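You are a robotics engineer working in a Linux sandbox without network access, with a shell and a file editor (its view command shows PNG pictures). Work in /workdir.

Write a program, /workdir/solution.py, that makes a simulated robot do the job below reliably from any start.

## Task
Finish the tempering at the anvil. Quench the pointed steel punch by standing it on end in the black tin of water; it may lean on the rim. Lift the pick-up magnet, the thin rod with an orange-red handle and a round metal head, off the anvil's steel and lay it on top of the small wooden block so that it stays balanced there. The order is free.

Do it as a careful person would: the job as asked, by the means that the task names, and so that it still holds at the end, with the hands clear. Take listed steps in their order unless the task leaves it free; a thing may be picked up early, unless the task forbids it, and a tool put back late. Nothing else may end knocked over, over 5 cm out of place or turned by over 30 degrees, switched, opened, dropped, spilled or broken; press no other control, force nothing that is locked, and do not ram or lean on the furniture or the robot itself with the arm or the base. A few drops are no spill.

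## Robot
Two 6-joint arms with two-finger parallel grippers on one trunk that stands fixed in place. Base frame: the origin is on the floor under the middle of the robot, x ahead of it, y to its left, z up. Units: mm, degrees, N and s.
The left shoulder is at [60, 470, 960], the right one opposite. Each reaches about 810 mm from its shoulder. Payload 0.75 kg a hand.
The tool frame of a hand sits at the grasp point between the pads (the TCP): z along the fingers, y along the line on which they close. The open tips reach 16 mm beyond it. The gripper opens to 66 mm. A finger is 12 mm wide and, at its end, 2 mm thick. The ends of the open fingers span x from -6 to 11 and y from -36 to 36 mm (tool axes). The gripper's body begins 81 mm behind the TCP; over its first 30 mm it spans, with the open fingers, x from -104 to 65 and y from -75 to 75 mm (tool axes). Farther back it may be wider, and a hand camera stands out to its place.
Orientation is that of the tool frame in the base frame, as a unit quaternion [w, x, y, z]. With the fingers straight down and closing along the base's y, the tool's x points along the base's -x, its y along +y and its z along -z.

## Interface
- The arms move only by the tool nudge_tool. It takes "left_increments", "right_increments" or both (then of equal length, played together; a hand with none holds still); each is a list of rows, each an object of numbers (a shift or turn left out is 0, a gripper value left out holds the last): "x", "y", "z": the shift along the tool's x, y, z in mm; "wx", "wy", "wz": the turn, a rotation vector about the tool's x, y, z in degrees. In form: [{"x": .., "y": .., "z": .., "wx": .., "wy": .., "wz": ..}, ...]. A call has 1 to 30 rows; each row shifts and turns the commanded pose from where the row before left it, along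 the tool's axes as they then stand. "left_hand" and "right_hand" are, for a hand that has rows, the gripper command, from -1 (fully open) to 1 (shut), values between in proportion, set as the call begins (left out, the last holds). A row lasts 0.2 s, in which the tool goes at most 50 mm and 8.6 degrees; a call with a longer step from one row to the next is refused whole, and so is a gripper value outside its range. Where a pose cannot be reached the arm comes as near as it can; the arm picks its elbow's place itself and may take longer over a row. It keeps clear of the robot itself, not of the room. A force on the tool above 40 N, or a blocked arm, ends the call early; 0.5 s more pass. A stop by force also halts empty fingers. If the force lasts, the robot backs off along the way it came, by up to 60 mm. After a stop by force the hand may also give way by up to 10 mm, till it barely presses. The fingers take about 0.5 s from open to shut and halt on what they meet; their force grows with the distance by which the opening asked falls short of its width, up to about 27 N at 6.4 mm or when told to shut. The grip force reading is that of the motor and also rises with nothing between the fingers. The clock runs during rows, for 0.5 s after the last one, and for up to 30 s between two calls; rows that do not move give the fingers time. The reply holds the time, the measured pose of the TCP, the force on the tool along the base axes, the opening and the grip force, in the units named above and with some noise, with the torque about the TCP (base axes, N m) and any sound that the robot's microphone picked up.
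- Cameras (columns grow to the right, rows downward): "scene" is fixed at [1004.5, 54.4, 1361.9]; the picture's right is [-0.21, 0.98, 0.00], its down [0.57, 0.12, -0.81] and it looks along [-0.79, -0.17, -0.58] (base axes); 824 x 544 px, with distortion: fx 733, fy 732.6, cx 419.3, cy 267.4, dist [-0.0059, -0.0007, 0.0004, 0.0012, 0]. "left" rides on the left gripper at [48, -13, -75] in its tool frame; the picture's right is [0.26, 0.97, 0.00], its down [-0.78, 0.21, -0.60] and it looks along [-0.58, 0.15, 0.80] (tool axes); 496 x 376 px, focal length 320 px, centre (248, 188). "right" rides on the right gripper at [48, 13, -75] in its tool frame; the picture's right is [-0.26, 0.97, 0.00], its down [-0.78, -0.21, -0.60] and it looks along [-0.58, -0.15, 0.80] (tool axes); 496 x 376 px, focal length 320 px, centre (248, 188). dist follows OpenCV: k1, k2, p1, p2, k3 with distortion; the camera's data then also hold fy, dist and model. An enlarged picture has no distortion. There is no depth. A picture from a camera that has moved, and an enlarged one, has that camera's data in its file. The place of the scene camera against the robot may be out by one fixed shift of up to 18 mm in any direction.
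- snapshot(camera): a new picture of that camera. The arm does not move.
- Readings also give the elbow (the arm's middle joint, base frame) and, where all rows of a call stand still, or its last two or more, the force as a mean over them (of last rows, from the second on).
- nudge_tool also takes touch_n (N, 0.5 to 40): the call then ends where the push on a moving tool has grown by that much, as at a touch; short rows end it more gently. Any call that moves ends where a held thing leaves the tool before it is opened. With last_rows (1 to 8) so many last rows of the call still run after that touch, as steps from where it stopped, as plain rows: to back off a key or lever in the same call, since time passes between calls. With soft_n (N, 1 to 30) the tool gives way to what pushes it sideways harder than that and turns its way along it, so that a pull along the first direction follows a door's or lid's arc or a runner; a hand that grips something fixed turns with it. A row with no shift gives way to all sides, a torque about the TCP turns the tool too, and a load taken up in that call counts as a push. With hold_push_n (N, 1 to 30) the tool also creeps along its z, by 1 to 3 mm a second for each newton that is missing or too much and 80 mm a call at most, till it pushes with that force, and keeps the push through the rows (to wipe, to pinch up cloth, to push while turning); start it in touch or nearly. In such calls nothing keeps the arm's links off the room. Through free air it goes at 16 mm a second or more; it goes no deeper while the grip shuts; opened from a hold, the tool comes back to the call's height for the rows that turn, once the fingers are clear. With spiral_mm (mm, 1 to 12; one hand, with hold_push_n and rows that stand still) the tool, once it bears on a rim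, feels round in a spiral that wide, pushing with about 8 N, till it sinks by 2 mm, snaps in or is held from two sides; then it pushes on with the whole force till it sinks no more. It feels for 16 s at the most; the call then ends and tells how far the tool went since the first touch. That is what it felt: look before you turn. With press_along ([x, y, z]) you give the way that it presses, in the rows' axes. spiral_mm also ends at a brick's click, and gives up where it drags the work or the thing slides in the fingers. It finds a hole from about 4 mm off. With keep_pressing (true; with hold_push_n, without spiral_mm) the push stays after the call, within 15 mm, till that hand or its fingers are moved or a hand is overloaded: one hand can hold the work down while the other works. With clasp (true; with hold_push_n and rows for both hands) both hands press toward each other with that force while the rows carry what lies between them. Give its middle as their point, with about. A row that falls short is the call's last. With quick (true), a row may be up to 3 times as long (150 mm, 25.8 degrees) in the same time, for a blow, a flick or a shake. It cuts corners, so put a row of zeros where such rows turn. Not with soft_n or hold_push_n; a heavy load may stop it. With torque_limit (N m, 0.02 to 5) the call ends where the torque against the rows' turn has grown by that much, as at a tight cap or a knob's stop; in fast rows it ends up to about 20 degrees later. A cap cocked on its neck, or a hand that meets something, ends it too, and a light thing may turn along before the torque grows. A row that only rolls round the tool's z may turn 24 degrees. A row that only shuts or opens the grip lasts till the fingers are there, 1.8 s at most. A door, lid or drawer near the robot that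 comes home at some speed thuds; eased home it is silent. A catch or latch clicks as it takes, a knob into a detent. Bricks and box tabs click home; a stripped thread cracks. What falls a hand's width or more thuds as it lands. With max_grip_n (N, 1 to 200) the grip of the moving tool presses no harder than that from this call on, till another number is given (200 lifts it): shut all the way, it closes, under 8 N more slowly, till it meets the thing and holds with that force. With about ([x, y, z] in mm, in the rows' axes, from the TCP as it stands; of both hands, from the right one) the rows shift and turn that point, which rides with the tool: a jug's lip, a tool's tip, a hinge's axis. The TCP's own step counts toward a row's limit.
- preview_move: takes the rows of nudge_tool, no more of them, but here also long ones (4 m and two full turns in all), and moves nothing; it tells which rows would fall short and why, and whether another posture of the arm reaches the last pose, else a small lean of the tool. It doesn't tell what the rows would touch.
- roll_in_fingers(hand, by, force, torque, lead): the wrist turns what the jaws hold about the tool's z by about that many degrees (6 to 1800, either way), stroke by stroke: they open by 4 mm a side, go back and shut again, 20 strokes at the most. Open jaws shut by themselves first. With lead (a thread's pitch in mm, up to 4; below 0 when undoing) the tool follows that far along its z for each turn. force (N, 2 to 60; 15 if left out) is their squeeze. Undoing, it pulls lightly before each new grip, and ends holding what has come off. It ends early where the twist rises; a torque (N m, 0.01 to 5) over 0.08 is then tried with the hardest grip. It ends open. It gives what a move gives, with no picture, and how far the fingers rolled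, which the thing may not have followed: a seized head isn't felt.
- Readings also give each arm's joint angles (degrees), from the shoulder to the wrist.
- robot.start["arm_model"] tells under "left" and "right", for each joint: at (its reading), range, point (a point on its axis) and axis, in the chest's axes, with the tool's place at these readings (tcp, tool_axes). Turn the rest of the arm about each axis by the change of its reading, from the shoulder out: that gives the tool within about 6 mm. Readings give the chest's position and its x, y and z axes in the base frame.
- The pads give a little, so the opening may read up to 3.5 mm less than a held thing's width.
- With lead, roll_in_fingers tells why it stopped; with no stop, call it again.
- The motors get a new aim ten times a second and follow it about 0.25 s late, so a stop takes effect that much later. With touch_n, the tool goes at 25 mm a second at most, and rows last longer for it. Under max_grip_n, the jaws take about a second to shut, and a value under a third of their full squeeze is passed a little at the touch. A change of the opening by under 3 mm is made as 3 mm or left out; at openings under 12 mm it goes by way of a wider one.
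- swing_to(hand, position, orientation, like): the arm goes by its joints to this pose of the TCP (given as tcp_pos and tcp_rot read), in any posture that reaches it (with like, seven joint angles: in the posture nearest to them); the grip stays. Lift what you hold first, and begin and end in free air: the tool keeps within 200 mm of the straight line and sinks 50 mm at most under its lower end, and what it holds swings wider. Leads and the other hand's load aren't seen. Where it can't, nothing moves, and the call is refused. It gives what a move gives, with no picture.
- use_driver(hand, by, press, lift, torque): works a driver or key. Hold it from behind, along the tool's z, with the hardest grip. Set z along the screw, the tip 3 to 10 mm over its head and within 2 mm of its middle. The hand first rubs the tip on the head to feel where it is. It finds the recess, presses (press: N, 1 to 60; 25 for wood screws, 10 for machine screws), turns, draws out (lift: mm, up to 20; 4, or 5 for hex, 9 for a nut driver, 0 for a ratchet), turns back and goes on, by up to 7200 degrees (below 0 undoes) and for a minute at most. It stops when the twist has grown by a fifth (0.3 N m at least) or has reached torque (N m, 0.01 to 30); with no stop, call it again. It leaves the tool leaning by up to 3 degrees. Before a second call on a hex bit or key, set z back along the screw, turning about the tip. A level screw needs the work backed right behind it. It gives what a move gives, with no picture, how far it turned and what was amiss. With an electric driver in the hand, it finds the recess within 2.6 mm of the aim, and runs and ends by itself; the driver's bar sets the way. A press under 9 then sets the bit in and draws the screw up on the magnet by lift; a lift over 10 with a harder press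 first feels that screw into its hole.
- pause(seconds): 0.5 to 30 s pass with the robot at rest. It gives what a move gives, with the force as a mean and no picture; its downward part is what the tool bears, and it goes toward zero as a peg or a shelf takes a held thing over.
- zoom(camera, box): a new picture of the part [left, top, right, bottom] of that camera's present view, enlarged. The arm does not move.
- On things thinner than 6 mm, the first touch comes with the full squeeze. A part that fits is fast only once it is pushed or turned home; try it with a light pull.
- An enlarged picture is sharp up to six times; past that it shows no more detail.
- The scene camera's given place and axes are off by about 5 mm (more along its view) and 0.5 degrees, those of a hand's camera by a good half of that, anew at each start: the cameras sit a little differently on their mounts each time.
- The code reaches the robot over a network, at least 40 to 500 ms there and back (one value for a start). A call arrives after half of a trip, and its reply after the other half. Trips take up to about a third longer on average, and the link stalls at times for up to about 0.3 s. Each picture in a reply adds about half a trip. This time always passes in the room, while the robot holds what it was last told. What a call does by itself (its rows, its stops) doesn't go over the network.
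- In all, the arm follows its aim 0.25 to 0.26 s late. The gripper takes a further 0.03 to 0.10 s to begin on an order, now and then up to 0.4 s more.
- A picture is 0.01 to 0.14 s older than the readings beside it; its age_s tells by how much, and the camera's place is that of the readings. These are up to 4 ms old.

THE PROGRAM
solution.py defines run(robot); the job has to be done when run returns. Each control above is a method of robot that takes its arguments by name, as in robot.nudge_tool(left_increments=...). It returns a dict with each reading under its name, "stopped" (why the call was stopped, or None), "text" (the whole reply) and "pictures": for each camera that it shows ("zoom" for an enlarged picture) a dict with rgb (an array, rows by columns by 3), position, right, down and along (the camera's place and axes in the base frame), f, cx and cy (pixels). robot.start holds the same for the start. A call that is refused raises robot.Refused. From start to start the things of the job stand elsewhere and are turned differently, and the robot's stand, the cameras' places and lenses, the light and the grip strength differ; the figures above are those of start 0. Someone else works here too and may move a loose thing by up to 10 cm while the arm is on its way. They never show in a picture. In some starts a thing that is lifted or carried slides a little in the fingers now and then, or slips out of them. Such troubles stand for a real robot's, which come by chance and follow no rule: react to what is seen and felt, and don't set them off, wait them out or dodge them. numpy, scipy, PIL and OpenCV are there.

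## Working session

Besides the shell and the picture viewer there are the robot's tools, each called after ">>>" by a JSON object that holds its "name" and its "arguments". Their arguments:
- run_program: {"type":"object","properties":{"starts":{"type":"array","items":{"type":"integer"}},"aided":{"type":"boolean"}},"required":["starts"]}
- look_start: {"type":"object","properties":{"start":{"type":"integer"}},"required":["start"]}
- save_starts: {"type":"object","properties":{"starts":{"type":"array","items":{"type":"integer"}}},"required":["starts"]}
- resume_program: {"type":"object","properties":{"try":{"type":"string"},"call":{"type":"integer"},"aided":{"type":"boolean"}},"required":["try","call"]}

Start 0 reads:
t: 0.0
left_tcp_pos: [341.9, 92.9, 993.3]
left_tcp_rot: [-0.005, 0.001, 1.0, 0.004]
left_contact_force: [-0.1, 0.7, 0.0]
left_wrist_torque: [-0.03, 0.0, 0.02]
left_opening: 65.9
left_finger_force: 0.0
left_joint angles: [53.2, 23.5, 0.0, 70.1, 0.2, 87.2, 53.0]
left_elbow: [164.0, 331.0, 1211.0]
right_tcp_pos: [404.7, -247.6, 1032.9]
right_tcp_rot: [-0.004, -0.001, 1.0, -0.004]
right_contact_force: [0.6, 0.1, 0.2]
right_wrist_torque: [0.03, -0.03, 0.0]
right_opening: 65.9
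right_finger_force: 0.0
right_joint angles: [32.9, 10.5, 0.0, 81.7, -0.1, 88.5, 32.7]
right_elbow: [154.9, -409.0, 1243.9]
chest position: [0.0, -0.0, 960.0]
chest axes: [[1.0, 0.0, 0.0], [0.0, 1.0, 0.0], [0.0, 0.0, 1.0]]
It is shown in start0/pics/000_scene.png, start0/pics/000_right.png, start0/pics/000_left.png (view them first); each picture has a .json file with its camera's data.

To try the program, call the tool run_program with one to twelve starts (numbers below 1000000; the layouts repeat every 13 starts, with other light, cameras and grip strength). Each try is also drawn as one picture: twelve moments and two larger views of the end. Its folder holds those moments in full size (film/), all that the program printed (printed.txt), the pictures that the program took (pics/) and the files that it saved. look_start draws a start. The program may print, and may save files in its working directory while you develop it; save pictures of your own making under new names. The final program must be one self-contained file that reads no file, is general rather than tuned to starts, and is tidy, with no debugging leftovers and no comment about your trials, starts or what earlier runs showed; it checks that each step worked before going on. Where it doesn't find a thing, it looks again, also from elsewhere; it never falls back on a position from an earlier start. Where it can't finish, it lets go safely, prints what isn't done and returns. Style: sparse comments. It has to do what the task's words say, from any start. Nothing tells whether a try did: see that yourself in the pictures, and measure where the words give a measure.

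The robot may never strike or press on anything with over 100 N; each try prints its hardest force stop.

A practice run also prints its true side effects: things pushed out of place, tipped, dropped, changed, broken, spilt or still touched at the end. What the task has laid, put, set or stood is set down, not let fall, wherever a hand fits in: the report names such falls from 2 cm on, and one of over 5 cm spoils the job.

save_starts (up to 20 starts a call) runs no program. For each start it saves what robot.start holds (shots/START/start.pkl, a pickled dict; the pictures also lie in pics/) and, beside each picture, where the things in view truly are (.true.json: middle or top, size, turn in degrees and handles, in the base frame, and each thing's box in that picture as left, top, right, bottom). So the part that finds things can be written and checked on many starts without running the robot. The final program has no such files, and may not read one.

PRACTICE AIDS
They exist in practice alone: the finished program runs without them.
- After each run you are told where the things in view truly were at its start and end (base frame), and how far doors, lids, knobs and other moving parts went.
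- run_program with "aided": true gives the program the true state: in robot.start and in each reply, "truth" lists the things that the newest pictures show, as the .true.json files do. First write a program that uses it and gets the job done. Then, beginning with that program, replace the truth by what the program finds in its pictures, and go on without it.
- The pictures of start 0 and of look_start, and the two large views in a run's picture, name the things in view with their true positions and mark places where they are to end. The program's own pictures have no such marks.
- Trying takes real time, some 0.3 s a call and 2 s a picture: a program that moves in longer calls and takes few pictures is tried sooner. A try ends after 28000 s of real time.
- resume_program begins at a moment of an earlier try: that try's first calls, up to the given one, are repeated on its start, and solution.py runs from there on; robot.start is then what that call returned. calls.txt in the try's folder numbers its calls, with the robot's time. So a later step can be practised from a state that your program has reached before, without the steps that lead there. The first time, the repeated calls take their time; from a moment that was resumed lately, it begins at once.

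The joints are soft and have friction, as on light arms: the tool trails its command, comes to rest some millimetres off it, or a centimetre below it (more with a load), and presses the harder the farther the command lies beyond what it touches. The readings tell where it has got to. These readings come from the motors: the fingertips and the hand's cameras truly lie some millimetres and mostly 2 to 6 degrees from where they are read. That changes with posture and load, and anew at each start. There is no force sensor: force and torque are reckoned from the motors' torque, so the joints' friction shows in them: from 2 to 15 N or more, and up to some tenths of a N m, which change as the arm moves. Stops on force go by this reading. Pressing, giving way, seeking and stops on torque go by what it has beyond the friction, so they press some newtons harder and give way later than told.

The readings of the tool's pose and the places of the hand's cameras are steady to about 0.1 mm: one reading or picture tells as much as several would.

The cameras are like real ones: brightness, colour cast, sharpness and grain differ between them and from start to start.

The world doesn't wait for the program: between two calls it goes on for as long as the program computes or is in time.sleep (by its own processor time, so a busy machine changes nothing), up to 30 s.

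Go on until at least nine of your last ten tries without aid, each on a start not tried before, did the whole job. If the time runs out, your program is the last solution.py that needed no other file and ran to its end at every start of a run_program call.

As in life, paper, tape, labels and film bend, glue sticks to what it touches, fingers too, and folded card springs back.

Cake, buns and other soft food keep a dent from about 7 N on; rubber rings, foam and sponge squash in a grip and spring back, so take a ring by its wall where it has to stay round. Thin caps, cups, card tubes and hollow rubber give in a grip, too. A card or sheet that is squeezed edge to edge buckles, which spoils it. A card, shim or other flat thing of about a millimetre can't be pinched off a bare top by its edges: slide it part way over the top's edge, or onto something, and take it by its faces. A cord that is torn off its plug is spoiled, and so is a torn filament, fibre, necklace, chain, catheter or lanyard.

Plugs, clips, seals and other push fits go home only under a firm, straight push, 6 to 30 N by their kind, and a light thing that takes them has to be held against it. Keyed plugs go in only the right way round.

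```bash
cd /workdir; ls -laR . | head -50; cat start0/pics/*.json; nproc; python3 -c "import numpy, scipy, cv2, PIL; print(numpy.__version__, scipy.__version__, cv2.__version__, PIL.__version__)"
```

```text
.:
total 16
drwxr-xr-x  4 agent agent 4096 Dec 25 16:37 .
drwxr-xr-x 22 root  root  4096 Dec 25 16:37 ..
drwxr-xr-x  2 agent agent 4096 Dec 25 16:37 pics
drwxr-xr-x  3 agent agent 4096 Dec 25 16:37 start0

./pics:
total 8
drwxr-xr-x 2 agent agent 4096 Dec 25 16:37 .
drwxr-xr-x 4 agent agent 4096 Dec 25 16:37 ..

./start0:
total 12
drwxr-xr-x 3 agent agent 4096 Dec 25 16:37 .
drwxr-xr-x 4 agent agent 4096 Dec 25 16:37 ..
drwxr-xr-x 2 agent agent 4096 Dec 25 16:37 pics

./start0/pics:
total 1176
drwxr-xr-x 2 agent agent   4096 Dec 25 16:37 .
drwxr-xr-x 3 agent agent   4096 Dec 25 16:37 ..
-rw-r--r-- 1 agent agent    195 Jan  1  1970 000_left.json
-rw-r--r-- 1 agent agent 272806 Jan  1  1970 000_left.png
-rw-r--r-- 1 agent agent    199 Jan  1  1970 000_right.json
-rw-r--r-- 1 agent agent 244520 Jan  1  1970 000_right.png
-rw-r--r-- 1 agent agent    275 Jan  1  1970 000_scene.json
-rw-r--r-- 1 agent agent 661332 Jan  1  1970 000_scene.png
{"position": [294.4, 79.5, 1069.5], "right": [-0.2563, 0.9666, 0.0114], "down": [0.7815, 0.2002, 0.5908], "along": [0.5688, 0.1604, -0.8067], "f": 320.4, "cx": 248.0, "cy": 188.0, "age_s": 0.027}{"position": [357.5, -233.2, 1108.1], "right": [0.2522, 0.9677, -0.0097], "down": [0.7816, -0.1979, 0.5916], "along": [0.5705, -0.1568, -0.8062], "f": 320.4, "cx": 248.0, "cy": 188.0, "age_s": 0.025}{"position": [1004.5, 54.4, 1361.9], "right": [-0.2141, 0.9768, 0.0], "down": [0.5699, 0.1249, -0.8122], "along": [-0.7933, -0.1739, -0.5834], "f": 733.0, "cx": 419.3, "cy": 267.4, "fy": 732.6, "dist": [-0.0059, -0.0007, 0.0004, 0.0012, 0], "model":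 "radial", "age_s": 0.048}2
2.3.5 1.16.1 4.12.0 12.3.0
```

View /workdir/start0/pics/000_scene.png

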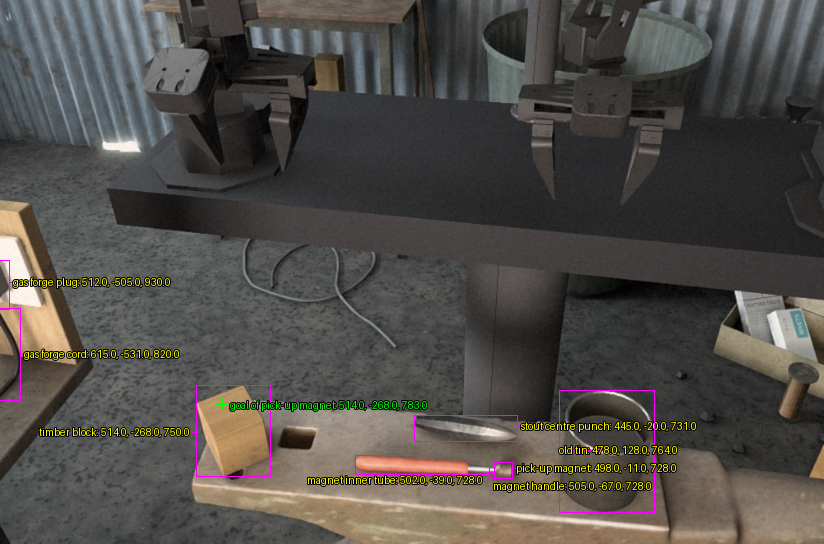

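View /workdir/start0/pics/000_right.png

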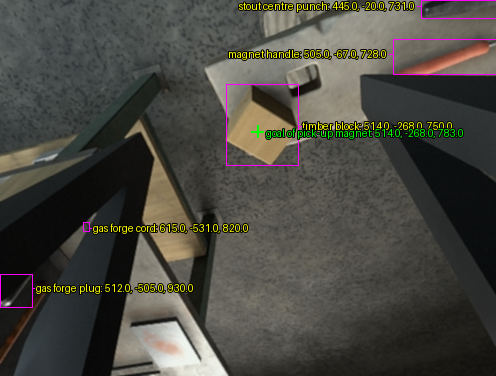

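View /workdir/start0/pics/000_left.png

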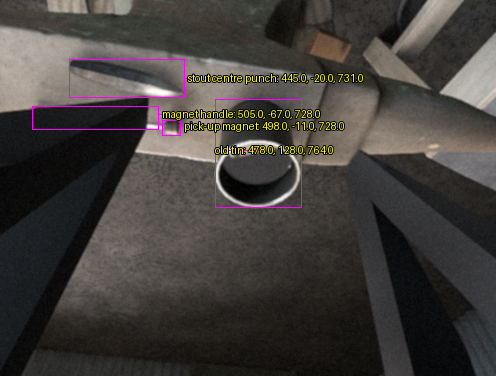

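>>> {"name": "save_starts", "arguments": {"starts": [0,1,2,3,4,5,6,7,8,9,10,11,12]}}

```text
shots/0: start.pkl, pics/000_scene.true.json, pics/000_right.true.json, pics/000_left.true.json
shots/1: start.pkl, pics/000_scene.true.json, pics/000_right.true.json, pics/000_left.true.json
shots/2: start.pkl, pics/000_scene.true.json, pics/000_right.true.json, pics/000_left.true.json
shots/3: start.pkl, pics/000_scene.true.json, pics/000_right.true.json, pics/000_left.true.json
shots/4: start.pkl, pics/000_scene.true.json, pics/000_right.true.json, pics/000_left.true.json
shots/5: start.pkl, pics/000_scene.true.json, pics/000_right.true.json, pics/000_left.true.json
shots/6: start.pkl, pics/000_scene.true.json, pics/000_right.true.json, pics/000_left.true.json
shots/7: start.pkl, pics/000_scene.true.json, pics/000_right.true.json, pics/000_left.true.json
shots/8: start.pkl, pics/000_scene.true.json, pics/000_right.true.json, pics/000_left.true.json
shots/9: start.pkl, pics/000_scene.true.json, pics/000_right.true.json, pics/000_left.true.json
shots/10: start.pkl, pics/000_scene.true.json, pics/000_right.true.json, pics/000_left.true.json
shots/11: start.pkl, pics/000_scene.true.json, pics/000_right.true.json, pics/000_left.true.json
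shots/12: start.pkl, pics/000_scene.true.json, pics/000_right.true.json, pics/000_left.true.json
```

```bash
cd /workdir; ls -R shots/0; cat shots/0/pics/000_scene.true.json; echo; python3 -c "
import pickle
s=pickle.load(open('shots/0/start.pkl','rb'))
for k,v in s.items():
    if k=='pictures':
        for c,p in v.items(): print(c,{a:(b if a!='rgb' else b.shape) for a,b in p.items()})
    else: print(k,repr(v))
"
```

```text
shots/0:
pics
start.pkl

shots/0/pics:
000_left.json
000_left.png
000_left.true.json
000_right.json
000_right.png
000_right.true.json
000_scene.json
000_scene.png
000_scene.true.json
{"time_s": 0.0, "things": [{"name": "stout centre punch", "centre": [445.0, -20.0, 731.0], "size": [116.0, 22.0, 22.0], "yaw": 90.0, "tilt": 0, "foot_top_z": [720.0, 742.0], "box": [414, 415, 517, 441]}, {"name": "old tin", "centre": [478.0, 128.0, 764.0], "size": [84.0, 84.0, 88.0], "yaw": -156.0, "tilt": 0, "foot_top_z": [720.0, 808.0], "box": [559, 390, 654, 512]}, {"name": "pick-up magnet", "centre": [498.0, -11.0, 728.0], "size": [17.0, 17.0, 95.0], "yaw": 6.0, "tilt": 90, "foot_top_z": [717.0, 739.0], "box": [494, 462, 512, 478]}, {"name": "timber block", "centre": [514.0, -268.0, 750.0], "size": [55.0, 62.0, 60.0], "yaw": 133.0, "tilt": 0, "foot_top_z": [720.0, 780.0], "box": [196, 385, 270, 476]}, {"name": "gas forge plug", "centre": [512.0, -505.0, 930.0], "size": [36.0, 40.0, 43.0], "yaw": 90.0, "tilt": 90, "foot_top_z": [910.0, 950.0], "box": [-4, 260, 9, 309]}, {"name": "magnet inner tube", "centre": [502.0, -39.0, 728.0], "moves": "slides", "axis": [-0.13, 0.99, 0.0], "now": 74.0, "shut_open": [0.0, 74.0], "box": [489, 467, 494, 472]}, {"name": "magnet handle", "centre": [505.0, -67.0, 728.0], "handles": [[505.0, -69.0, 728.0]], "moves": "slides", "axis":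 [-0.13, 0.99, 0.0], "now": 85.0, "shut_open": [0.0, 85.0], "box": [355, 455, 489, 474]}, {"name": "gas forge cord", "centre": [615.0, -531.0, 820.0], "corners": [[522.0, -504.0, 850.0], [760.0, -587.0, 820.0], [760.0, -587.0, 820.0], [522.0, -504.0, 843.0]], "top_z": 900.0, "box": [-4, 308, 20, 400]}]}
stopped None
text 't: 0.0\nleft_tcp_pos: [341.9, 92.9, 993.3]\nleft_tcp_rot: [-0.005, 0.001, 1.0, 0.004]\nleft_contact_force: [-0.1, 0.7, 0.0]\nleft_wrist_torque: [-0.03, 0.0, 0.02]\nleft_opening: 65.9\nleft_finger_force: 0.0\nleft_joint angles: [53.2, 23.5, 0.0, 70.1, 0.2, 87.2, 53.0]\nleft_elbow: [164.0, 331.0, 1211.0]\nright_tcp_pos: [404.7, -247.6, 1032.9]\nright_tcp_rot: [-0.004, -0.001, 1.0, -0.004]\nright_contact_force: [0.6, 0.1, 0.2]\nright_wrist_torque: [0.03, -0.03, 0.0]\nright_opening: 65.9\nright_finger_force: 0.0\nright_joint angles: [32.9, 10.5, 0.0, 81.7, -0.1, 88.5, 32.7]\nright_elbow: [154.9, -409.0, 1243.9]\nchest position: [0.0, -0.0, 960.0]\nchest axes: [[1.0, 0.0, 0.0], [0.0, 1.0, 0.0], [0.0, 0.0, 1.0]]'
t 0.0
left_tcp_pos [341.9, 92.9, 993.3]
left_tcp_rot [-0.005, 0.001, 1.0, 0.004]
left_contact_force [-0.1, 0.7, 0.0]
left_wrist_torque [-0.03, 0.0, 0.02]
left_opening 65.9
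left_finger_force 0.0
left_joint angles [53.2, 23.5, 0.0, 70.1, 0.2, 87.2, 53.0]
left_elbow [164.0, 331.0, 1211.0]
right_tcp_pos [404.7, -247.6, 1032.9]
right_tcp_rot [-0.004, -0.001, 1.0, -0.004]
right_contact_force [0.6, 0.1, 0.2]
right_wrist_torque [0.03, -0.03, 0.0]
right_opening 65.9
right_finger_force 0.0
right_joint angles [32.9, 10.5, 0.0, 81.7, -0.1, 88.5, 32.7]
right_elbow [154.9, -409.0, 1243.9]
chest position [0.0, -0.0, 960.0]
chest axes [[1.0, 0.0, 0.0], [0.0, 1.0, 0.0], [0.0, 0.0, 1.0]]
scene {'position': array([1004.5,   54.4, 1361.9]), 'right': array([-0.2141,  0.9768,  0.    ]), 'down': array([ 0.5699,  0.1249, -0.8122]), 'along': array([-0.7933, -0.1739, -0.5834]), 'f': 733.0, 'cx': 419.3, 'cy': 267.4, 'fy': 732.6, 'dist': array([-0.0059, -0.0007,  0.0004,  0.0012,  0.    ]), 'model': 'radial', 'age_s': 0.048, 'rgb': (544, 824, 3)}
right {'position': array([ 357.5, -233.2, 1108.1]), 'right': array([ 0.2522,  0.9677, -0.0097]), 'down': array([ 0.7816, -0.1979,  0.5916]), 'along': array([ 0.5705, -0.1568, -0.8062]), 'f': 320.4, 'cx': 248.0, 'cy': 188.0, 'age_s': 0.025, 'rgb': (376, 496, 3)}
left {'position': array([ 294.4,   79.5, 1069.5]), 'right': array([-0.2563,  0.9666,  0.0114]), 'down': array([0.7815, 0.2002, 0.5908]), 'along': array([ 0.5688,  0.1604, -0.8067]), 'f': 320.4, 'cx': 248.0, 'cy': 188.0, 'age_s': 0.027, 'rgb': (376, 496, 3)}
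arm_model {'left': {'at': [53.16, 23.47, 0.01, 70.06, 0.2, 87.25, 53.0], 'range': [[-175.0, 175.0], [-104.0, 70.0], [0.0, 0.0], [2.0, 178.0], [-175.0, 175.0], [-105.0, 126.0], [-175.0, 175.0]], 'point': [[60.0, 470.0, -48.0], [60.0, 470.0, 0.0], [60.0, 470.0, 0.0], [164.4, 330.7, 251.5], [284.1, 170.9, 239.1], [344.0, 91.0, 233.0], [342.8, 91.9, 128.3]], 'axis': [[0.0, 0.0, -1.0], [0.8003, 0.5996, 0.0], [0.0, 0.0, 0.0], [0.8003, 0.5996, 0.0], [-0.5985, 0.7988, 0.0615], [0.8002, 0.5998, -0.0034], [0.0109, -0.0088, 0.9999]], 'slides': [False, False, False, False, False, False, False], 'tcp': [341.9, 92.8, 33.3], 'tool_axes': [[-0.9999, 0.0017, 0.0101], [0.0017, 1.0, 0.0088], [-0.0101, 0.0088, -0.9999]]}, 'right': {'at': [32.87, 10.48, 0.0, 81.74, -0.08, 88.54, 32.73], 'range': [[-175.0, 175.0], [-104.0, 70.0], [0.0, 0.0], [2.0, 178.0], [-175.0, 175.0], [-105.0, 126.0], [-175.0, 175.0]], 'point': [[60.0, -470.0, -48.1], [60.0, -470.0, 0.0], [60.0, -470.0, 0.0], [155.0, -408.6, 284.2], [322.8, -300.1, 276.4], [406.8, -245.9, 272.5], [405.7, -246.8, 167.8]], 'axis': [[0.0, 0.0, 1.0], [-0.5428, 0.8399, 0.0], [0.0, 0.0, 0.0], [-0.5428, 0.8399, 0.0], [0.8392, 0.5424, -0.0387], [-0.5428, 0.8398, -0.0014], [-0.0103, -0.0083, -0.9999]], 'slides': [False, False, False, False, False, False, False], 'tcp': [404.8, -247.6, 72.8], 'tool_axes': [[-1.0, -0.0016, 0.0095], [-0.0017, 1.0, -0.0083], [-0.0095, -0.0083, -0.9999]]}}
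```

```bash
cd /workdir; cat > sheet.py <<'E'
import sys,cv2,numpy as np
def sheet(files,out,cols=3,scale=1.0):
    ims=[cv2.imread(f) for f in files]
    h=max(i.shape[0] for i in ims); w=max(i.shape[1] for i in ims)
    rows=(len(ims)+cols-1)//cols
    S=np.zeros((rows*h,cols*w,3),np.uint8)
    for k,(i,f) in enumerate(zip(ims,files)):
        cv2.putText(i,f[-28:],(3,14),0,0.45,(0,255,255),1)
        S[k//cols*h:k//cols*h+i.shape[0],k%cols*w:k%cols*w+i.shape[1]]=i
    if scale!=1: S=cv2.resize(S,None,fx=scale,fy=scale,interpolation=cv2.INTER_AREA)
    cv2.imwrite(out,S)
if __name__=='__main__':
    sheet(sys.argv[4:],sys.argv[1],int(sys.argv[2]),float(sys.argv[3]))
E
mkdir -p v; python3 sheet.py v/a.png 2 1 shots/{1,2,3,4,5,6}/pics/000_scene.png;  python3 sheet.py v/b.png 2 1 shots/{7,8,9,10,11,12}/pics/000_scene.png
python3 -c "
import json,pickle
for i in range(13):
    s=pickle.load(open(f'shots/{i}/start.pkl','rb'))
    print('---',i,s['left_tcp_pos'],s['right_tcp_pos'],s['chest position'],s['pictures']['scene']['position'],s['pictures']['scene']['f'],s['pictures']['left']['f'], s['pictures']['left']['rgb'].shape)
    seen={}
    for c in ('scene','left','right'):
        for t in json.load(open(f'shots/{i}/pics/000_{c}.true.json'))['things']:
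            seen.setdefault(t['name'],t)
    for n,t in seen.items():
        print('  ',n,t['centre'],t.get('size'),t.get('yaw'),t.get('tilt'),t.get('foot_top_z'),t.get('axis'),t.get('now'))
"
```

```text
--- 0 [341.9, 92.9, 993.3] [404.7, -247.6, 1032.9] [0.0, -0.0, 960.0] [1004.5   54.4 1361.9] 733.0 320.4 (376, 496, 3)
   stout centre punch [445.0, -20.0, 731.0] [116.0, 22.0, 22.0] 90.0 0 [720.0, 742.0] None None
   old tin [478.0, 128.0, 764.0] [84.0, 84.0, 88.0] -156.0 0 [720.0, 808.0] None None
   pick-up magnet [498.0, -11.0, 728.0] [17.0, 17.0, 95.0] 6.0 90 [717.0, 739.0] None None
   timber block [514.0, -268.0, 750.0] [55.0, 62.0, 60.0] 133.0 0 [720.0, 780.0] None None
   gas forge plug [512.0, -505.0, 930.0] [36.0, 40.0, 43.0] 90.0 90 [910.0, 950.0] None None
   magnet inner tube [502.0, -39.0, 728.0] None None None None [-0.13, 0.99, 0.0] 74.0
   magnet handle [505.0, -67.0, 728.0] None None None None [-0.13, 0.99, 0.0] 85.0
   gas forge cord [615.0, -531.0, 820.0] None None None None None None
--- 1 [330.6, 127.9, 1038.2] [318.5, -155.1, 1065.5] [-0.1, 0.0, 960.1] [ 636.3 -588.6 1407.7] 545.7 320.4 (376, 496, 3)
   stout centre punch [445.0, -20.0, 731.0] [116.0, 22.0, 22.0] 90.0 0 [720.0, 742.0] None None
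   old tin [441.0, 118.0, 764.0] [84.0, 84.0, 88.0] -84.0 0 [720.0, 808.0] None None
   pick-up magnet [498.0, -10.0, 728.0] [17.0, 17.0, 95.0] 6.0 90 [717.0, 739.0] None None
   timber block [505.0, -264.0, 750.0] [55.0, 62.0, 60.0] 171.0 0 [720.0, 780.0] None None
   magnet handle [505.0, -67.0, 728.0] None None None None [-0.13, 0.99, 0.0] 85.0
   gas forge plug [512.0, -505.0, 930.0] [36.0, 40.0, 43.0] 90.0 90 [910.0, 950.0] None None
--- 2 [323.6, 142.5, 993.9] [326.5, -136.5, 1034.0] [0.1, -0.0, 959.9] [ 773.7  478.4 1298.6] 733.0 320.4 (376, 496, 3)
   stout centre punch [432.0, -26.0, 731.0] [116.0, 22.0, 22.0] -81.0 0 [720.0, 742.0] None None
   old tin [461.0, 133.0, 764.0] [84.0, 84.0, 88.0] -47.0 0 [720.0, 808.0] None None
   pick-up magnet [498.0, -11.0, 728.0] [17.0, 17.0, 95.0] 6.0 90 [717.0, 739.0] None None
   timber block [494.0, -261.0, 750.0] [55.0, 62.0, 60.0] -31.0 0 [720.0, 780.0] None None
   magnet handle [505.0, -67.0, 728.0] None None None None [-0.13, 0.99, 0.0] 85.0
   magnet inner tube [502.0, -39.0, 728.0] None None None None [-0.13, 0.99, 0.0] 74.0
   gas forge plug [512.0, -505.0, 930.0] [36.0, 40.0, 43.0] 90.0 90 [910.0, 950.0] None None
--- 3 [340.5, 97.5, 993.7] [369.7, -195.9, 1032.9] [-0.0, 0.1, 960.2] [ 836.1  443.9 1768.9] 733.0 320.4 (376, 496, 3)
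   stout centre punch [495.0, -70.0, 731.0] [116.0, 22.0, 22.0] 90.0 0 [720.0, 742.0] None None
   old tin [539.0, 94.0, 764.0] [84.0, 84.0, 88.0] -160.0 0 [720.0, 808.0] None None
   pick-up magnet [548.0, -61.0, 728.0] [17.0, 17.0, 95.0] 6.0 90 [717.0, 739.0] None None
   timber block [506.0, -184.0, 750.0] [55.0, 62.0, 60.0] 63.0 0 [720.0, 780.0] None None
   magnet handle [555.0, -117.0, 728.0] None None None None [-0.13, 0.99, 0.0] 85.0
   gas forge plug [562.0, -555.0, 930.0] [36.0, 40.0, 43.0] 90.0 90 [910.0, 950.0] None None
--- 4 [325.3, 139.8, 1015.9] [331.3, -124.3, 1040.1] [-0.2, -0.2, 960.0] [ 844.7  330.6 1414.6] 733.0 320.4 (376, 496, 3)
   stout centre punch [492.0, -43.0, 731.0] [116.0, 22.0, 22.0] 106.0 0 [720.0, 742.0] None None
   old tin [507.0, 152.0, 764.0] [84.0, 84.0, 88.0] -170.0 0 [720.0, 808.0] None None
   pick-up magnet [548.0, -11.0, 728.0] [17.0, 17.0, 95.0] 6.0 90 [717.0, 739.0] None None
   timber block [532.0, -168.0, 750.0] [55.0, 62.0, 60.0] 110.0 0 [720.0, 780.0] None None
   magnet handle [555.0, -67.0, 728.0] None None None None [-0.13, 0.99, 0.0] 85.0
   magnet inner tube [552.0, -39.0, 728.0] None None None None [-0.13, 0.99, 0.0] 74.0
--- 5 [311.1, 169.2, 1100.0] [382.0, -170.0, 993.7] [-0.1, 0.0, 959.9] [ 727.7  310.2 1479.9] 733.0 320.4 (376, 496, 3)
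   stout centre punch [445.0, 30.0, 731.0] [116.0, 22.0, 22.0] 90.0 0 [720.0, 742.0] None None
   old tin [478.0, 177.0, 764.0] [84.0, 84.0, 88.0] -66.0 0 [720.0, 808.0] None None
   pick-up magnet [498.0, 39.0, 728.0] [17.0, 17.0, 95.0] 6.0 90 [717.0, 739.0] None None
   timber block [482.0, -110.0, 750.0] [55.0, 62.0, 60.0] -131.0 0 [720.0, 780.0] None None
   gas forge plug [512.0, -455.0, 930.0] [36.0, 40.0, 43.0] 90.0 90 [910.0, 950.0] None None
   magnet handle [505.0, -17.0, 728.0] None None None None [-0.13, 0.99, 0.0] 85.0
   magnet inner tube [502.0, 11.0, 728.0] None None None None [-0.13, 0.99, 0.0] 74.0
   gas forge cord [615.0, -481.0, 820.0] None None None None None None
--- 6 [311.9, 167.0, 1049.6] [272.6, -99.2, 1071.6] [-0.0, 0.1, 960.2] [ 665.6 -434.2 1375.4] 602.5 320.4 (376, 496, 3)
   stout centre punch [445.0, 30.0, 731.0] [116.0, 22.0, 22.0] 90.0 0 [720.0, 742.0] None None
   old tin [475.0, 160.0, 764.0] [84.0, 84.0, 88.0] -69.0 0 [720.0, 808.0] None None
   pick-up magnet [498.0, 39.0, 728.0] [17.0, 17.0, 95.0] 6.0 90 [717.0, 739.0] None None
   timber block [485.0, -120.0, 750.0] [55.0, 62.0, 60.0] 90.0 0 [720.0, 780.0] None None
   magnet handle [505.0, -17.0, 728.0] None None None None [-0.13, 0.99, 0.0] 85.0
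--- 7 [309.1, 173.7, 1055.1] [333.2, -119.4, 994.2] [-0.1, 0.1, 960.1] [ 886.2 -185.4 1418. ] 612.2 320.4 (376, 496, 3)
   stout centre punch [495.0, 69.0, 731.0] [116.0, 22.0, 22.0] 101.0 0 [720.0, 742.0] None None
   old tin [500.0, 205.0, 764.0] [84.0, 84.0, 88.0] 169.0 0 [720.0, 808.0] None None
   pick-up magnet [548.0, 40.0, 728.0] [17.0, 17.0, 95.0] 6.0 90 [717.0, 739.0] None None
   timber block [513.0, -110.0, 750.0] [55.0, 62.0, 60.0] 146.0 0 [720.0, 780.0] None None
   magnet handle [555.0, -17.0, 728.0] None None None None [-0.13, 0.99, 0.0] 85.0
--- 8 [299.7, 189.4, 1121.8] [277.3, -86.0, 1063.6] [0.0, -0.1, 959.9] [ 700.2 -406.6 1332.6] 583.6 320.4 (376, 496, 3)
   stout centre punch [445.0, 30.0, 731.0] [116.0, 22.0, 22.0] 90.0 0 [720.0, 742.0] None None
   old tin [452.0, 165.0, 764.0] [84.0, 84.0, 88.0] 67.0 0 [720.0, 808.0] None None
   pick-up magnet [498.0, 39.0, 728.0] [17.0, 17.0, 95.0] 6.0 90 [717.0, 739.0] None None
   timber block [462.0, -82.0, 750.0] [55.0, 62.0, 60.0] -73.0 0 [720.0, 780.0] None None
   magnet handle [505.0, -17.0, 728.0] None None None None [-0.13, 0.99, 0.0] 85.0
--- 9 [335.6, 111.6, 994.3] [305.5, -178.6, 1083.5] [-0.0, -0.1, 960.0] [1003.9  210.2 1316. ] 733.0 320.4 (376, 496, 3)
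   stout centre punch [499.0, -49.0, 731.0] [116.0, 22.0, 22.0] -94.0 0 [720.0, 742.0] None None
   old tin [534.0, 133.0, 764.0] [84.0, 84.0, 88.0] -129.0 0 [720.0, 808.0] None None
   pick-up magnet [548.0, -11.0, 728.0] [17.0, 17.0, 95.0] 6.0 90 [717.0, 739.0] None None
   timber block [528.0, -246.0, 750.0] [55.0, 62.0, 60.0] 173.0 0 [720.0, 780.0] None None
   magnet inner tube [552.0, -39.0, 728.0] None None None None [-0.13, 0.99, 0.0] 74.0
   magnet handle [555.0, -67.0, 728.0] None None None None [-0.13, 0.99, 0.0] 85.0
--- 10 [360.0, 213.6, 1049.3] [281.0, -71.0, 1071.5] [-0.1, 0.0, 960.0] [ 842.3  237.5 1495.3] 733.0 320.4 (376, 496, 3)
   stout centre punch [445.0, 30.0, 731.0] [116.0, 22.0, 22.0] 90.0 0 [720.0, 742.0] None None
   old tin [482.0, 184.0, 764.0] [84.0, 84.0, 88.0] 134.0 0 [720.0, 808.0] None None
   pick-up magnet [498.0, 40.0, 728.0] [17.0, 17.0, 95.0] 6.0 90 [717.0, 739.0] None None
   timber block [534.0, -172.0, 750.0] [55.0, 62.0, 60.0] -13.0 0 [720.0, 780.0] None None
   magnet inner tube [502.0, 11.0, 728.0] None None None None [-0.13, 0.99, 0.0] 74.0
   magnet handle [505.0, -17.0, 728.0] None None None None [-0.13, 0.99, 0.0] 85.0
--- 11 [349.0, 60.5, 1035.7] [362.0, -209.3, 1058.4] [0.0, 0.3, 960.1] [ 764.3 -357.  1518.9] 554.7 320.4 (376, 496, 3)
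   stout centre punch [445.0, -70.0, 731.0] [116.0, 22.0, 22.0] 90.0 0 [720.0, 742.0] None None
   old tin [495.0, 59.0, 764.0] [84.0, 84.0, 88.0] -98.0 0 [720.0, 808.0] None None
   pick-up magnet [498.0, -61.0, 728.0] [17.0, 17.0, 95.0] 6.0 90 [717.0, 739.0] None None
   timber block [492.0, -300.0, 750.0] [55.0, 62.0, 60.0] 50.0 0 [720.0, 780.0] None None
   magnet handle [505.0, -117.0, 728.0] None None None None [-0.13, 0.99, 0.0] 85.0
   gas forge plug [512.0, -555.0, 930.0] [36.0, 40.0, 43.0] 90.0 90 [910.0, 950.0] None None
--- 12 [314.0, 164.5, 1058.5] [343.7, -83.4, 993.6] [0.1, 0.1, 960.1] [ 398.3  579.5 1436.8] 733.0 320.4 (376, 496, 3)
   stout centre punch [445.0, 30.0, 731.0] [116.0, 22.0, 22.0] 90.0 0 [720.0, 742.0] None None
   old tin [450.0, 176.0, 764.0] [84.0, 84.0, 88.0] 35.0 0 [720.0, 808.0] None None
   pick-up magnet [498.0, 39.0, 728.0] [17.0, 17.0, 95.0] 6.0 90 [717.0, 739.0] None None
   timber block [533.0, -125.0, 750.0] [55.0, 62.0, 60.0] 164.0 0 [720.0, 780.0] None None
   magnet handle [505.0, -17.0, 728.0] None None None None [-0.13, 0.99, 0.0] 85.0
   gas forge plug [512.0, -455.0, 930.0] [36.0, 40.0, 43.0] 90.0 90 [910.0, 950.0] None None
```

View /workdir/v/a.png

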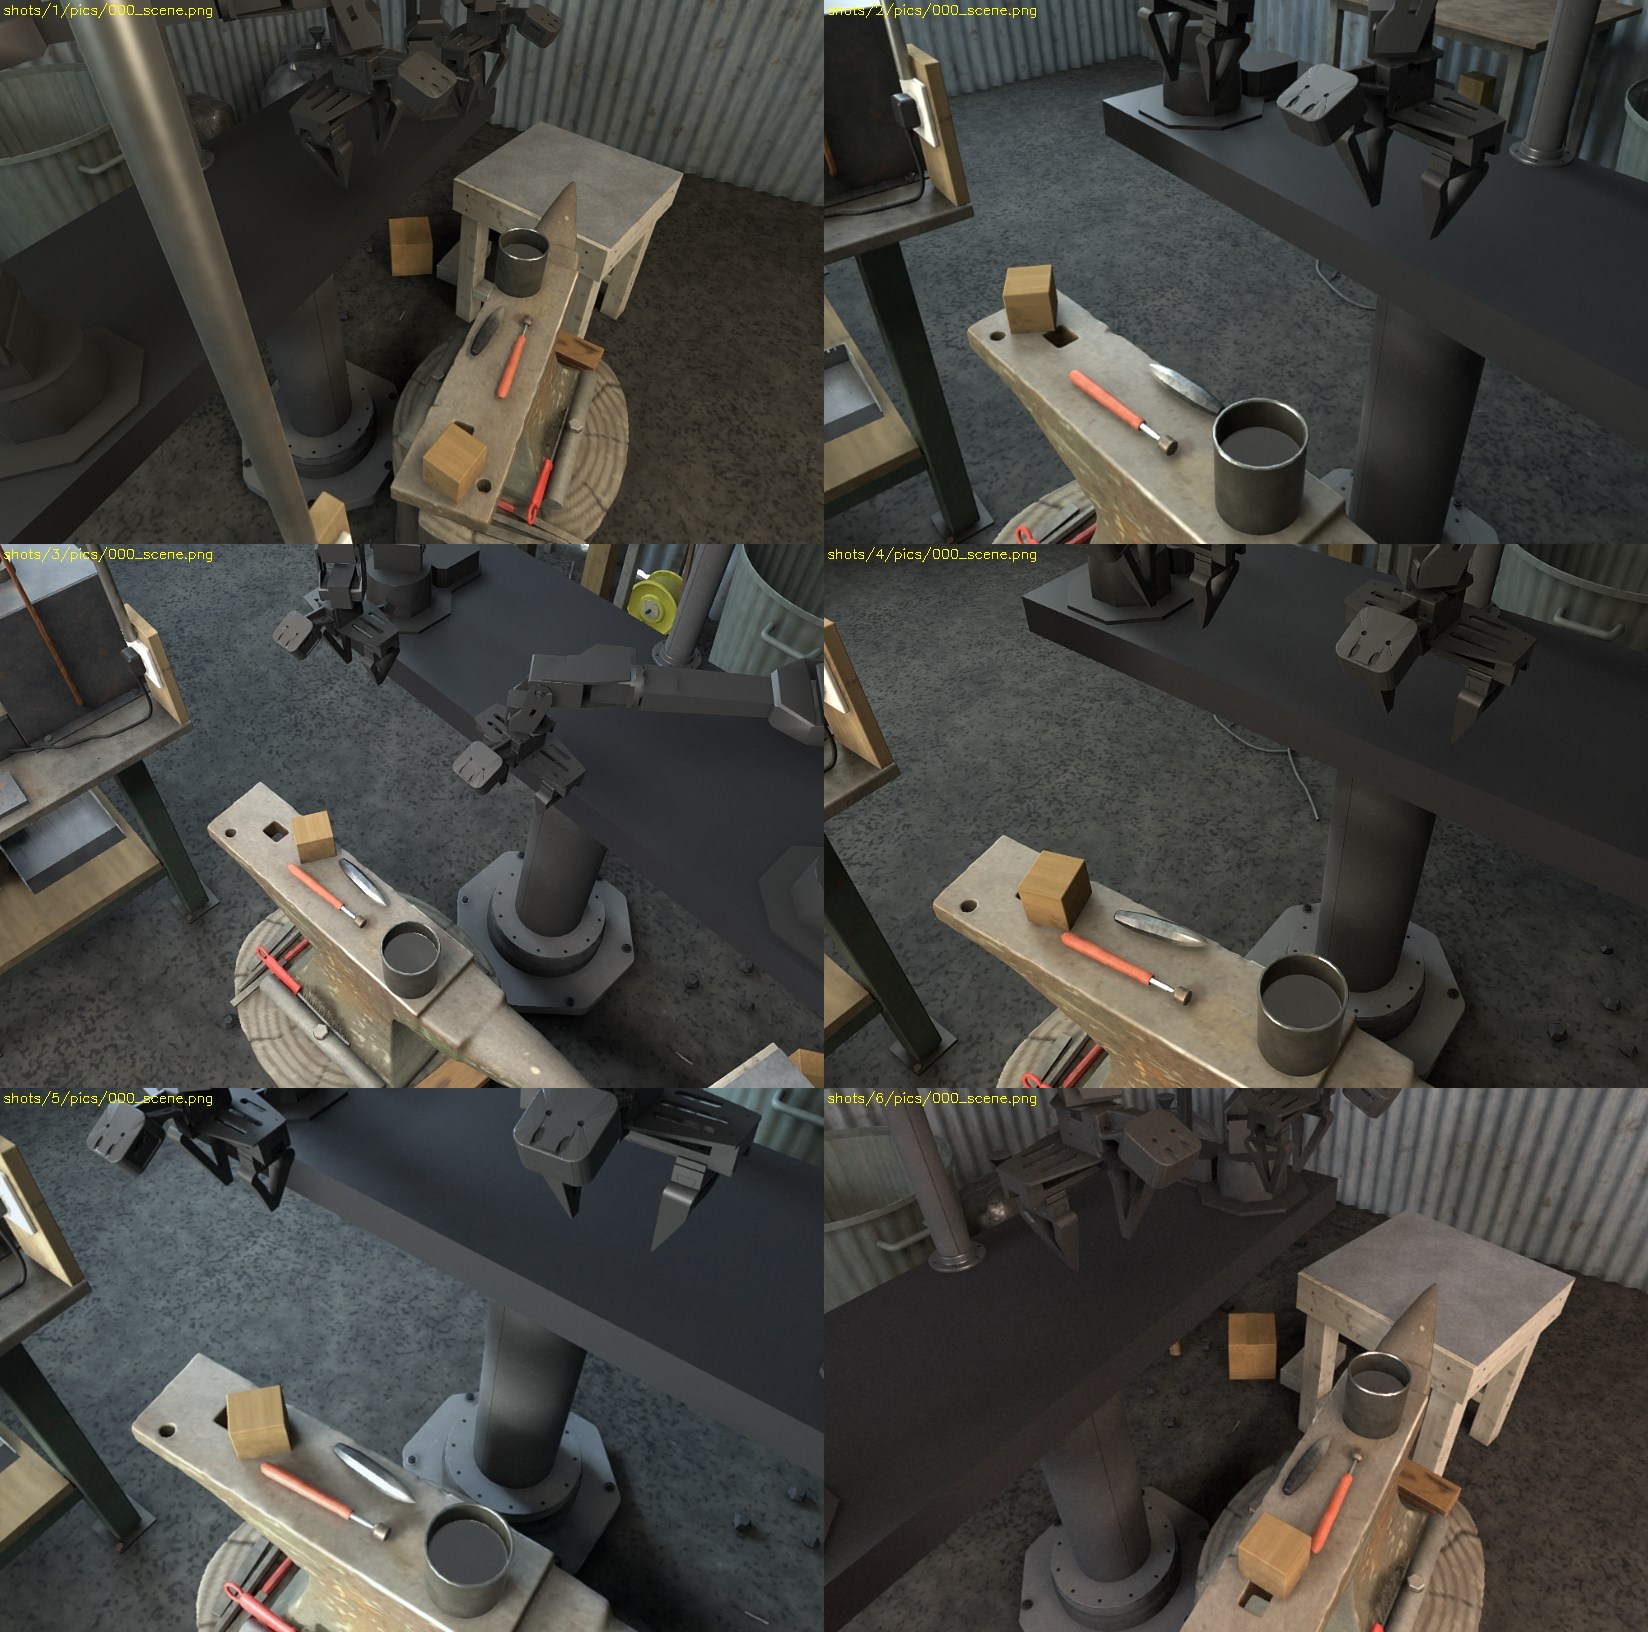

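View /workdir/v/b.png

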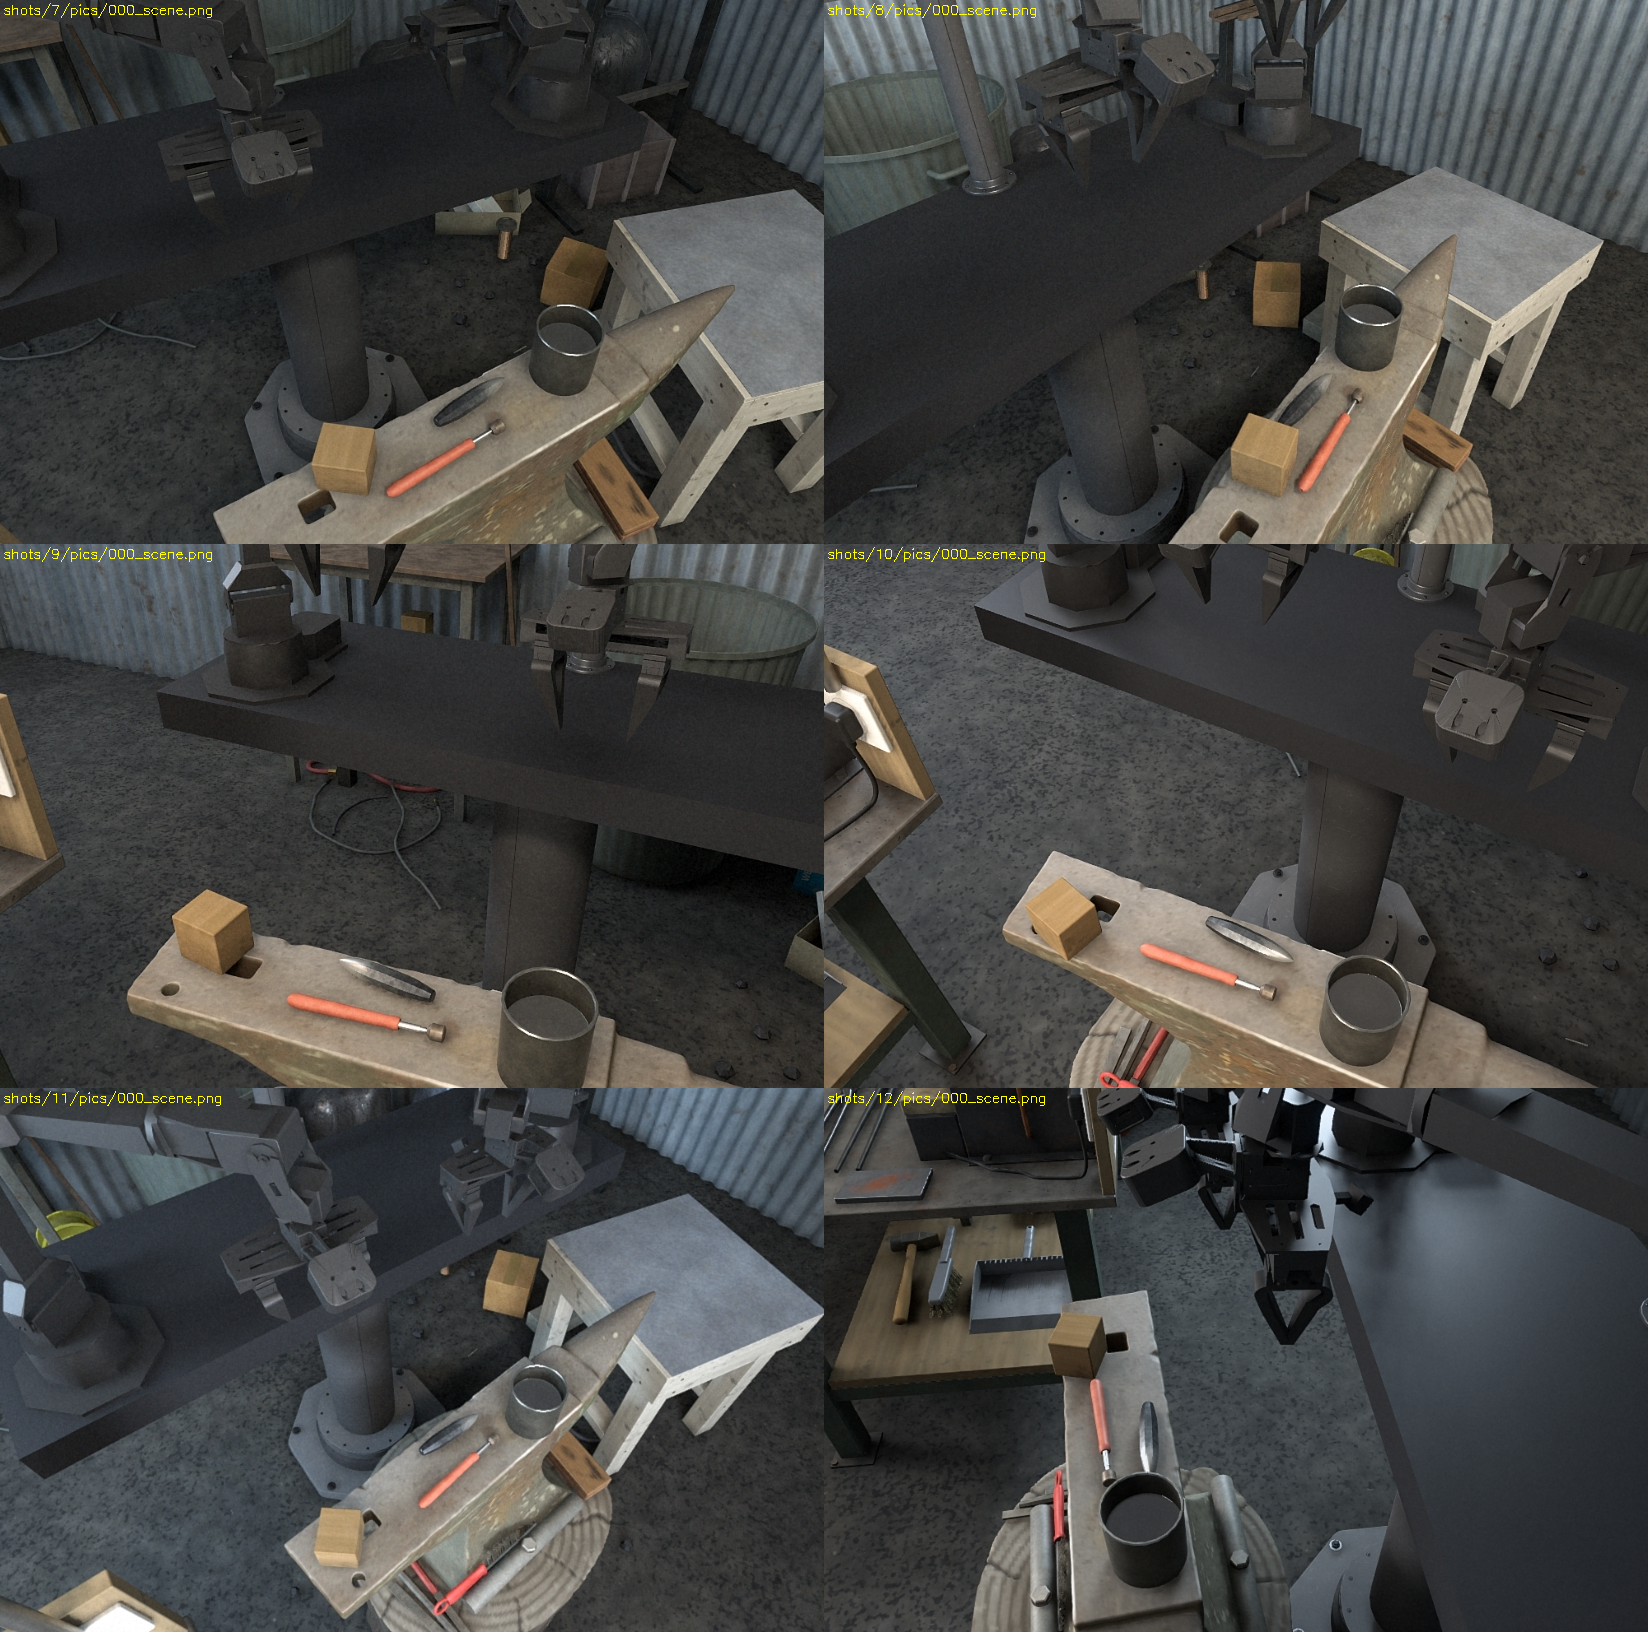

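```bash
cd /workdir; cat > solution.py <<'E'
import numpy as np, pickle
from scipy.spatial.transform import Rotation as Rot
def run(robot):
    s=robot.start
    print([k for k in s])
    log=[]
    for box in ([400,390,540,490],[340,420,530,530],[540,380,680,520],[170,370,330,490]):
        r=robot.zoom(camera='scene',box=box); log.append(r)
        print(r['text']); print({c:{a:(b if a!='rgb' else b.shape) for a,b in p.items()} for c,p in r['pictures'].items()})
    r=robot.zoom(camera='left',box=[60,40,400,220]); log.append(r)
    print({c:{a:(b if a!='rgb' else b.shape) for a,b in p.items()} for c,p in r['pictures'].items()})
    for i in range(3):
        r=robot.nudge_tool(left_increments=[{'x':-10,'z':10}]*3+[{}]*2); log.append(r)
        print(r['text']); print(list(r['pictures']))
    r=robot.nudge_tool(left_increments=[{}]*5,left_hand=1); log.append(r)
    print(r['text'])
    r=robot.nudge_tool(left_increments=[{}]*5,left_hand=0); log.append(r)
    print(r['text'])
    r=robot.preview_move(left_increments=[{'x':-100,'y':-100,'z':100},{'x':-100}]); print(r)
    r=robot.pause(seconds=1); print(r['text'])
    r=robot.snapshot(camera='left'); print(r['text']); log.append(r)
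    pickle.dump(log,open('log.pkl','wb'))
E
```

```text
(no output)
```

>>> {"name": "run_program", "arguments": {"starts": [0], "aided": true}}

```text
start 0: the program ran to its end; ended at 15 s after 13 calls; force stops 0; side effects: none; picture: runs/002_start0/film.png
truly, at the start (base frame, mm): stout centre punch middle [445.0, -20.0, 731.0], turned 90.0 degrees; old tin middle [478.0, 128.0, 764.0], turned -156.0 degrees; pick-up magnet middle [498.0, -11.0, 728.0], turned 6.0 degrees; timber block middle [514.0, -268.0, 750.0], turned 133.0 degrees; gas forge plug middle [512.0, -505.0, 930.0], turned 90.0 degrees; magnet inner tube middle [502.0, -39.0, 728.0], slid to 74.0 (shut 0.0, open 74.0); magnet handle middle [505.0, -67.0, 728.0], slid to 85.0 (shut 0.0, open 85.0); gas forge cord middle [615.0, -531.0, 820.0]
truly, at the end (base frame, mm): stout centre punch middle [445.0, -20.0, 731.0], turned 90.0 degrees; old tin middle [478.0, 128.0, 764.0], turned -156.0 degrees; pick-up magnet middle [498.0, -11.0, 728.0], turned 6.0 degrees; timber block middle [514.0, -268.0, 750.0], turned 133.0 degrees; magnet inner tube middle [502.0, -39.0, 728.0], slid to 74.0 (shut 0.0, open 74.0); magnet handle middle [505.0, -67.0, 728.0], slid to 85.0 (shut 0.0, open 85.0); gas forge plug middle [512.0, -505.0, 930.0], turned 90.0 degrees; gas forge cord middle [615.0, -531.0, 820.0]
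truly, parts that move: magnet inner tube slides from 0 (shut) to 74 (open) mm: 74 at the start, 74 to 74 on the way, 74 at the end; magnet handle slides from 0 (shut) to 85 (open) mm: 85 at the start, 85 to 85 on the way, 85 at the end
0.0]
chest axes: [[1.0, 0.0, 0.0], [0.0, 1.0, 0.0], [0.0, 0.0, 1.0]]
{'stopped': None, 'text': 'left hand would fall short: row 1, 2 (row 1: joint 2 at its end (1 is at the shoulder); short by 91.0 mm and 0.0 degrees; no clear posture reaches the last pose from here)', 'left hand would fall short': 'row 1, 2 (row 1: joint 2 at its end (1 is at the shoulder); short by 91.0 mm and 0.0 degrees; no clear posture reaches the last pose from here)', 'truth': [{'name': 'stout centre punch', 'centre': [445.0, -20.0, 731.0], 'size': [116.0, 22.0, 22.0], 'yaw': 90.0, 'tilt': 0, 'foot_top_z': [720.0, 742.0]}, {'name': 'old tin', 'centre': [478.0, 128.0, 764.0], 'size': [84.0, 84.0, 88.0], 'yaw': -156.0, 'tilt': 0, 'foot_top_z': [720.0, 808.0]}, {'name': 'pick-up magnet', 'centre': [498.0, -11.0, 728.0], 'size': [17.0, 17.0, 95.0], 'yaw': 6.0, 'tilt': 90, 'foot_top_z': [717.0, 739.0]}, {'name': 'timber block', 'centre': [514.0, -268.0, 750.0], 'size': [55.0, 62.0, 60.0], 'yaw': 133.0, 'tilt': 0, 'foot_top_z': [720.0, 780.0]}, {'name': 'magnet inner tube', 'centre': [502.0, -39.0, 728.0], 'moves': 'slides', 'axis': [-0.13, 0.99, 0.0], 'now': 74.0, 'shut_open': [0.0, 74.0]}, {'name': 'magnet handle', 'centre': [505.0, -67.0, 728.0], 'handles': [[505.0, -69.0, 728.0]], 'moves': 'slides', 'axis': [-0.13, 0.99, 0.0], 'now': 85.0, 'shut_open': [0.0, 85.0]}, {'name': 'gas forge plug', 'centre': [512.0, -505.0, 930.0], 'size': [36.0, 40.0, 43.0], 'yaw': 90.0, 'tilt': 90, 'foot_top_z': [910.0, 950.0]}, {'name': 'gas forge cord', 'centre': [615.0, -531.0, 820.0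], 'corners': [[522.0, -504.0, 850.0], [760.0, -587.0, 820.0], [760.0, -587.0, 820.0], [522.0, -504.0, 843.0]], 'top_z': 900.0}], 'pictures': {}}
t: 14.6
left_tcp_pos: [430.5, 93.2, 907.5]
left_tcp_rot: [-0.004, 0.0, 1.0, 0.002]
left_contact_force: [-10.4, 10.6, -1.2]
left_mean force: [-10.59, 10.45, -1.36]
left_wrist_torque: [-0.27, -0.13, 0.04]
left_opening: 33.1
left_finger_force: 0.1
left_joint angles: [45.4, 38.8, 0.0, 60.7, 0.2, 81.0, 45.3]
left_elbow: [225.0, 303.0, 1156.8]
right_tcp_pos: [404.6, -247.9, 1033.0]
right_tcp_rot: [-0.005, -0.001, 1.0, -0.004]
right_contact_force: [-0.3, 0.8, -0.2]
right_mean force: [-0.1, -0.07, -0.5]
right_wrist_torque: [0.03, -0.08, -0.02]
right_opening: 65.9
right_finger_force: 0.0
right_joint angles: [32.8, 10.5, 0.0, 81.7, -0.1, 88.6, 32.7]
right_elbow: [154.9, -409.0, 1243.9]
chest position: [0.0, -0.0, 960.0]
chest axes: [[1.0, 0.0, 0.0], [0.0, 1.0, 0.0], [0.0, 0.0, 1.0]]
taken
```

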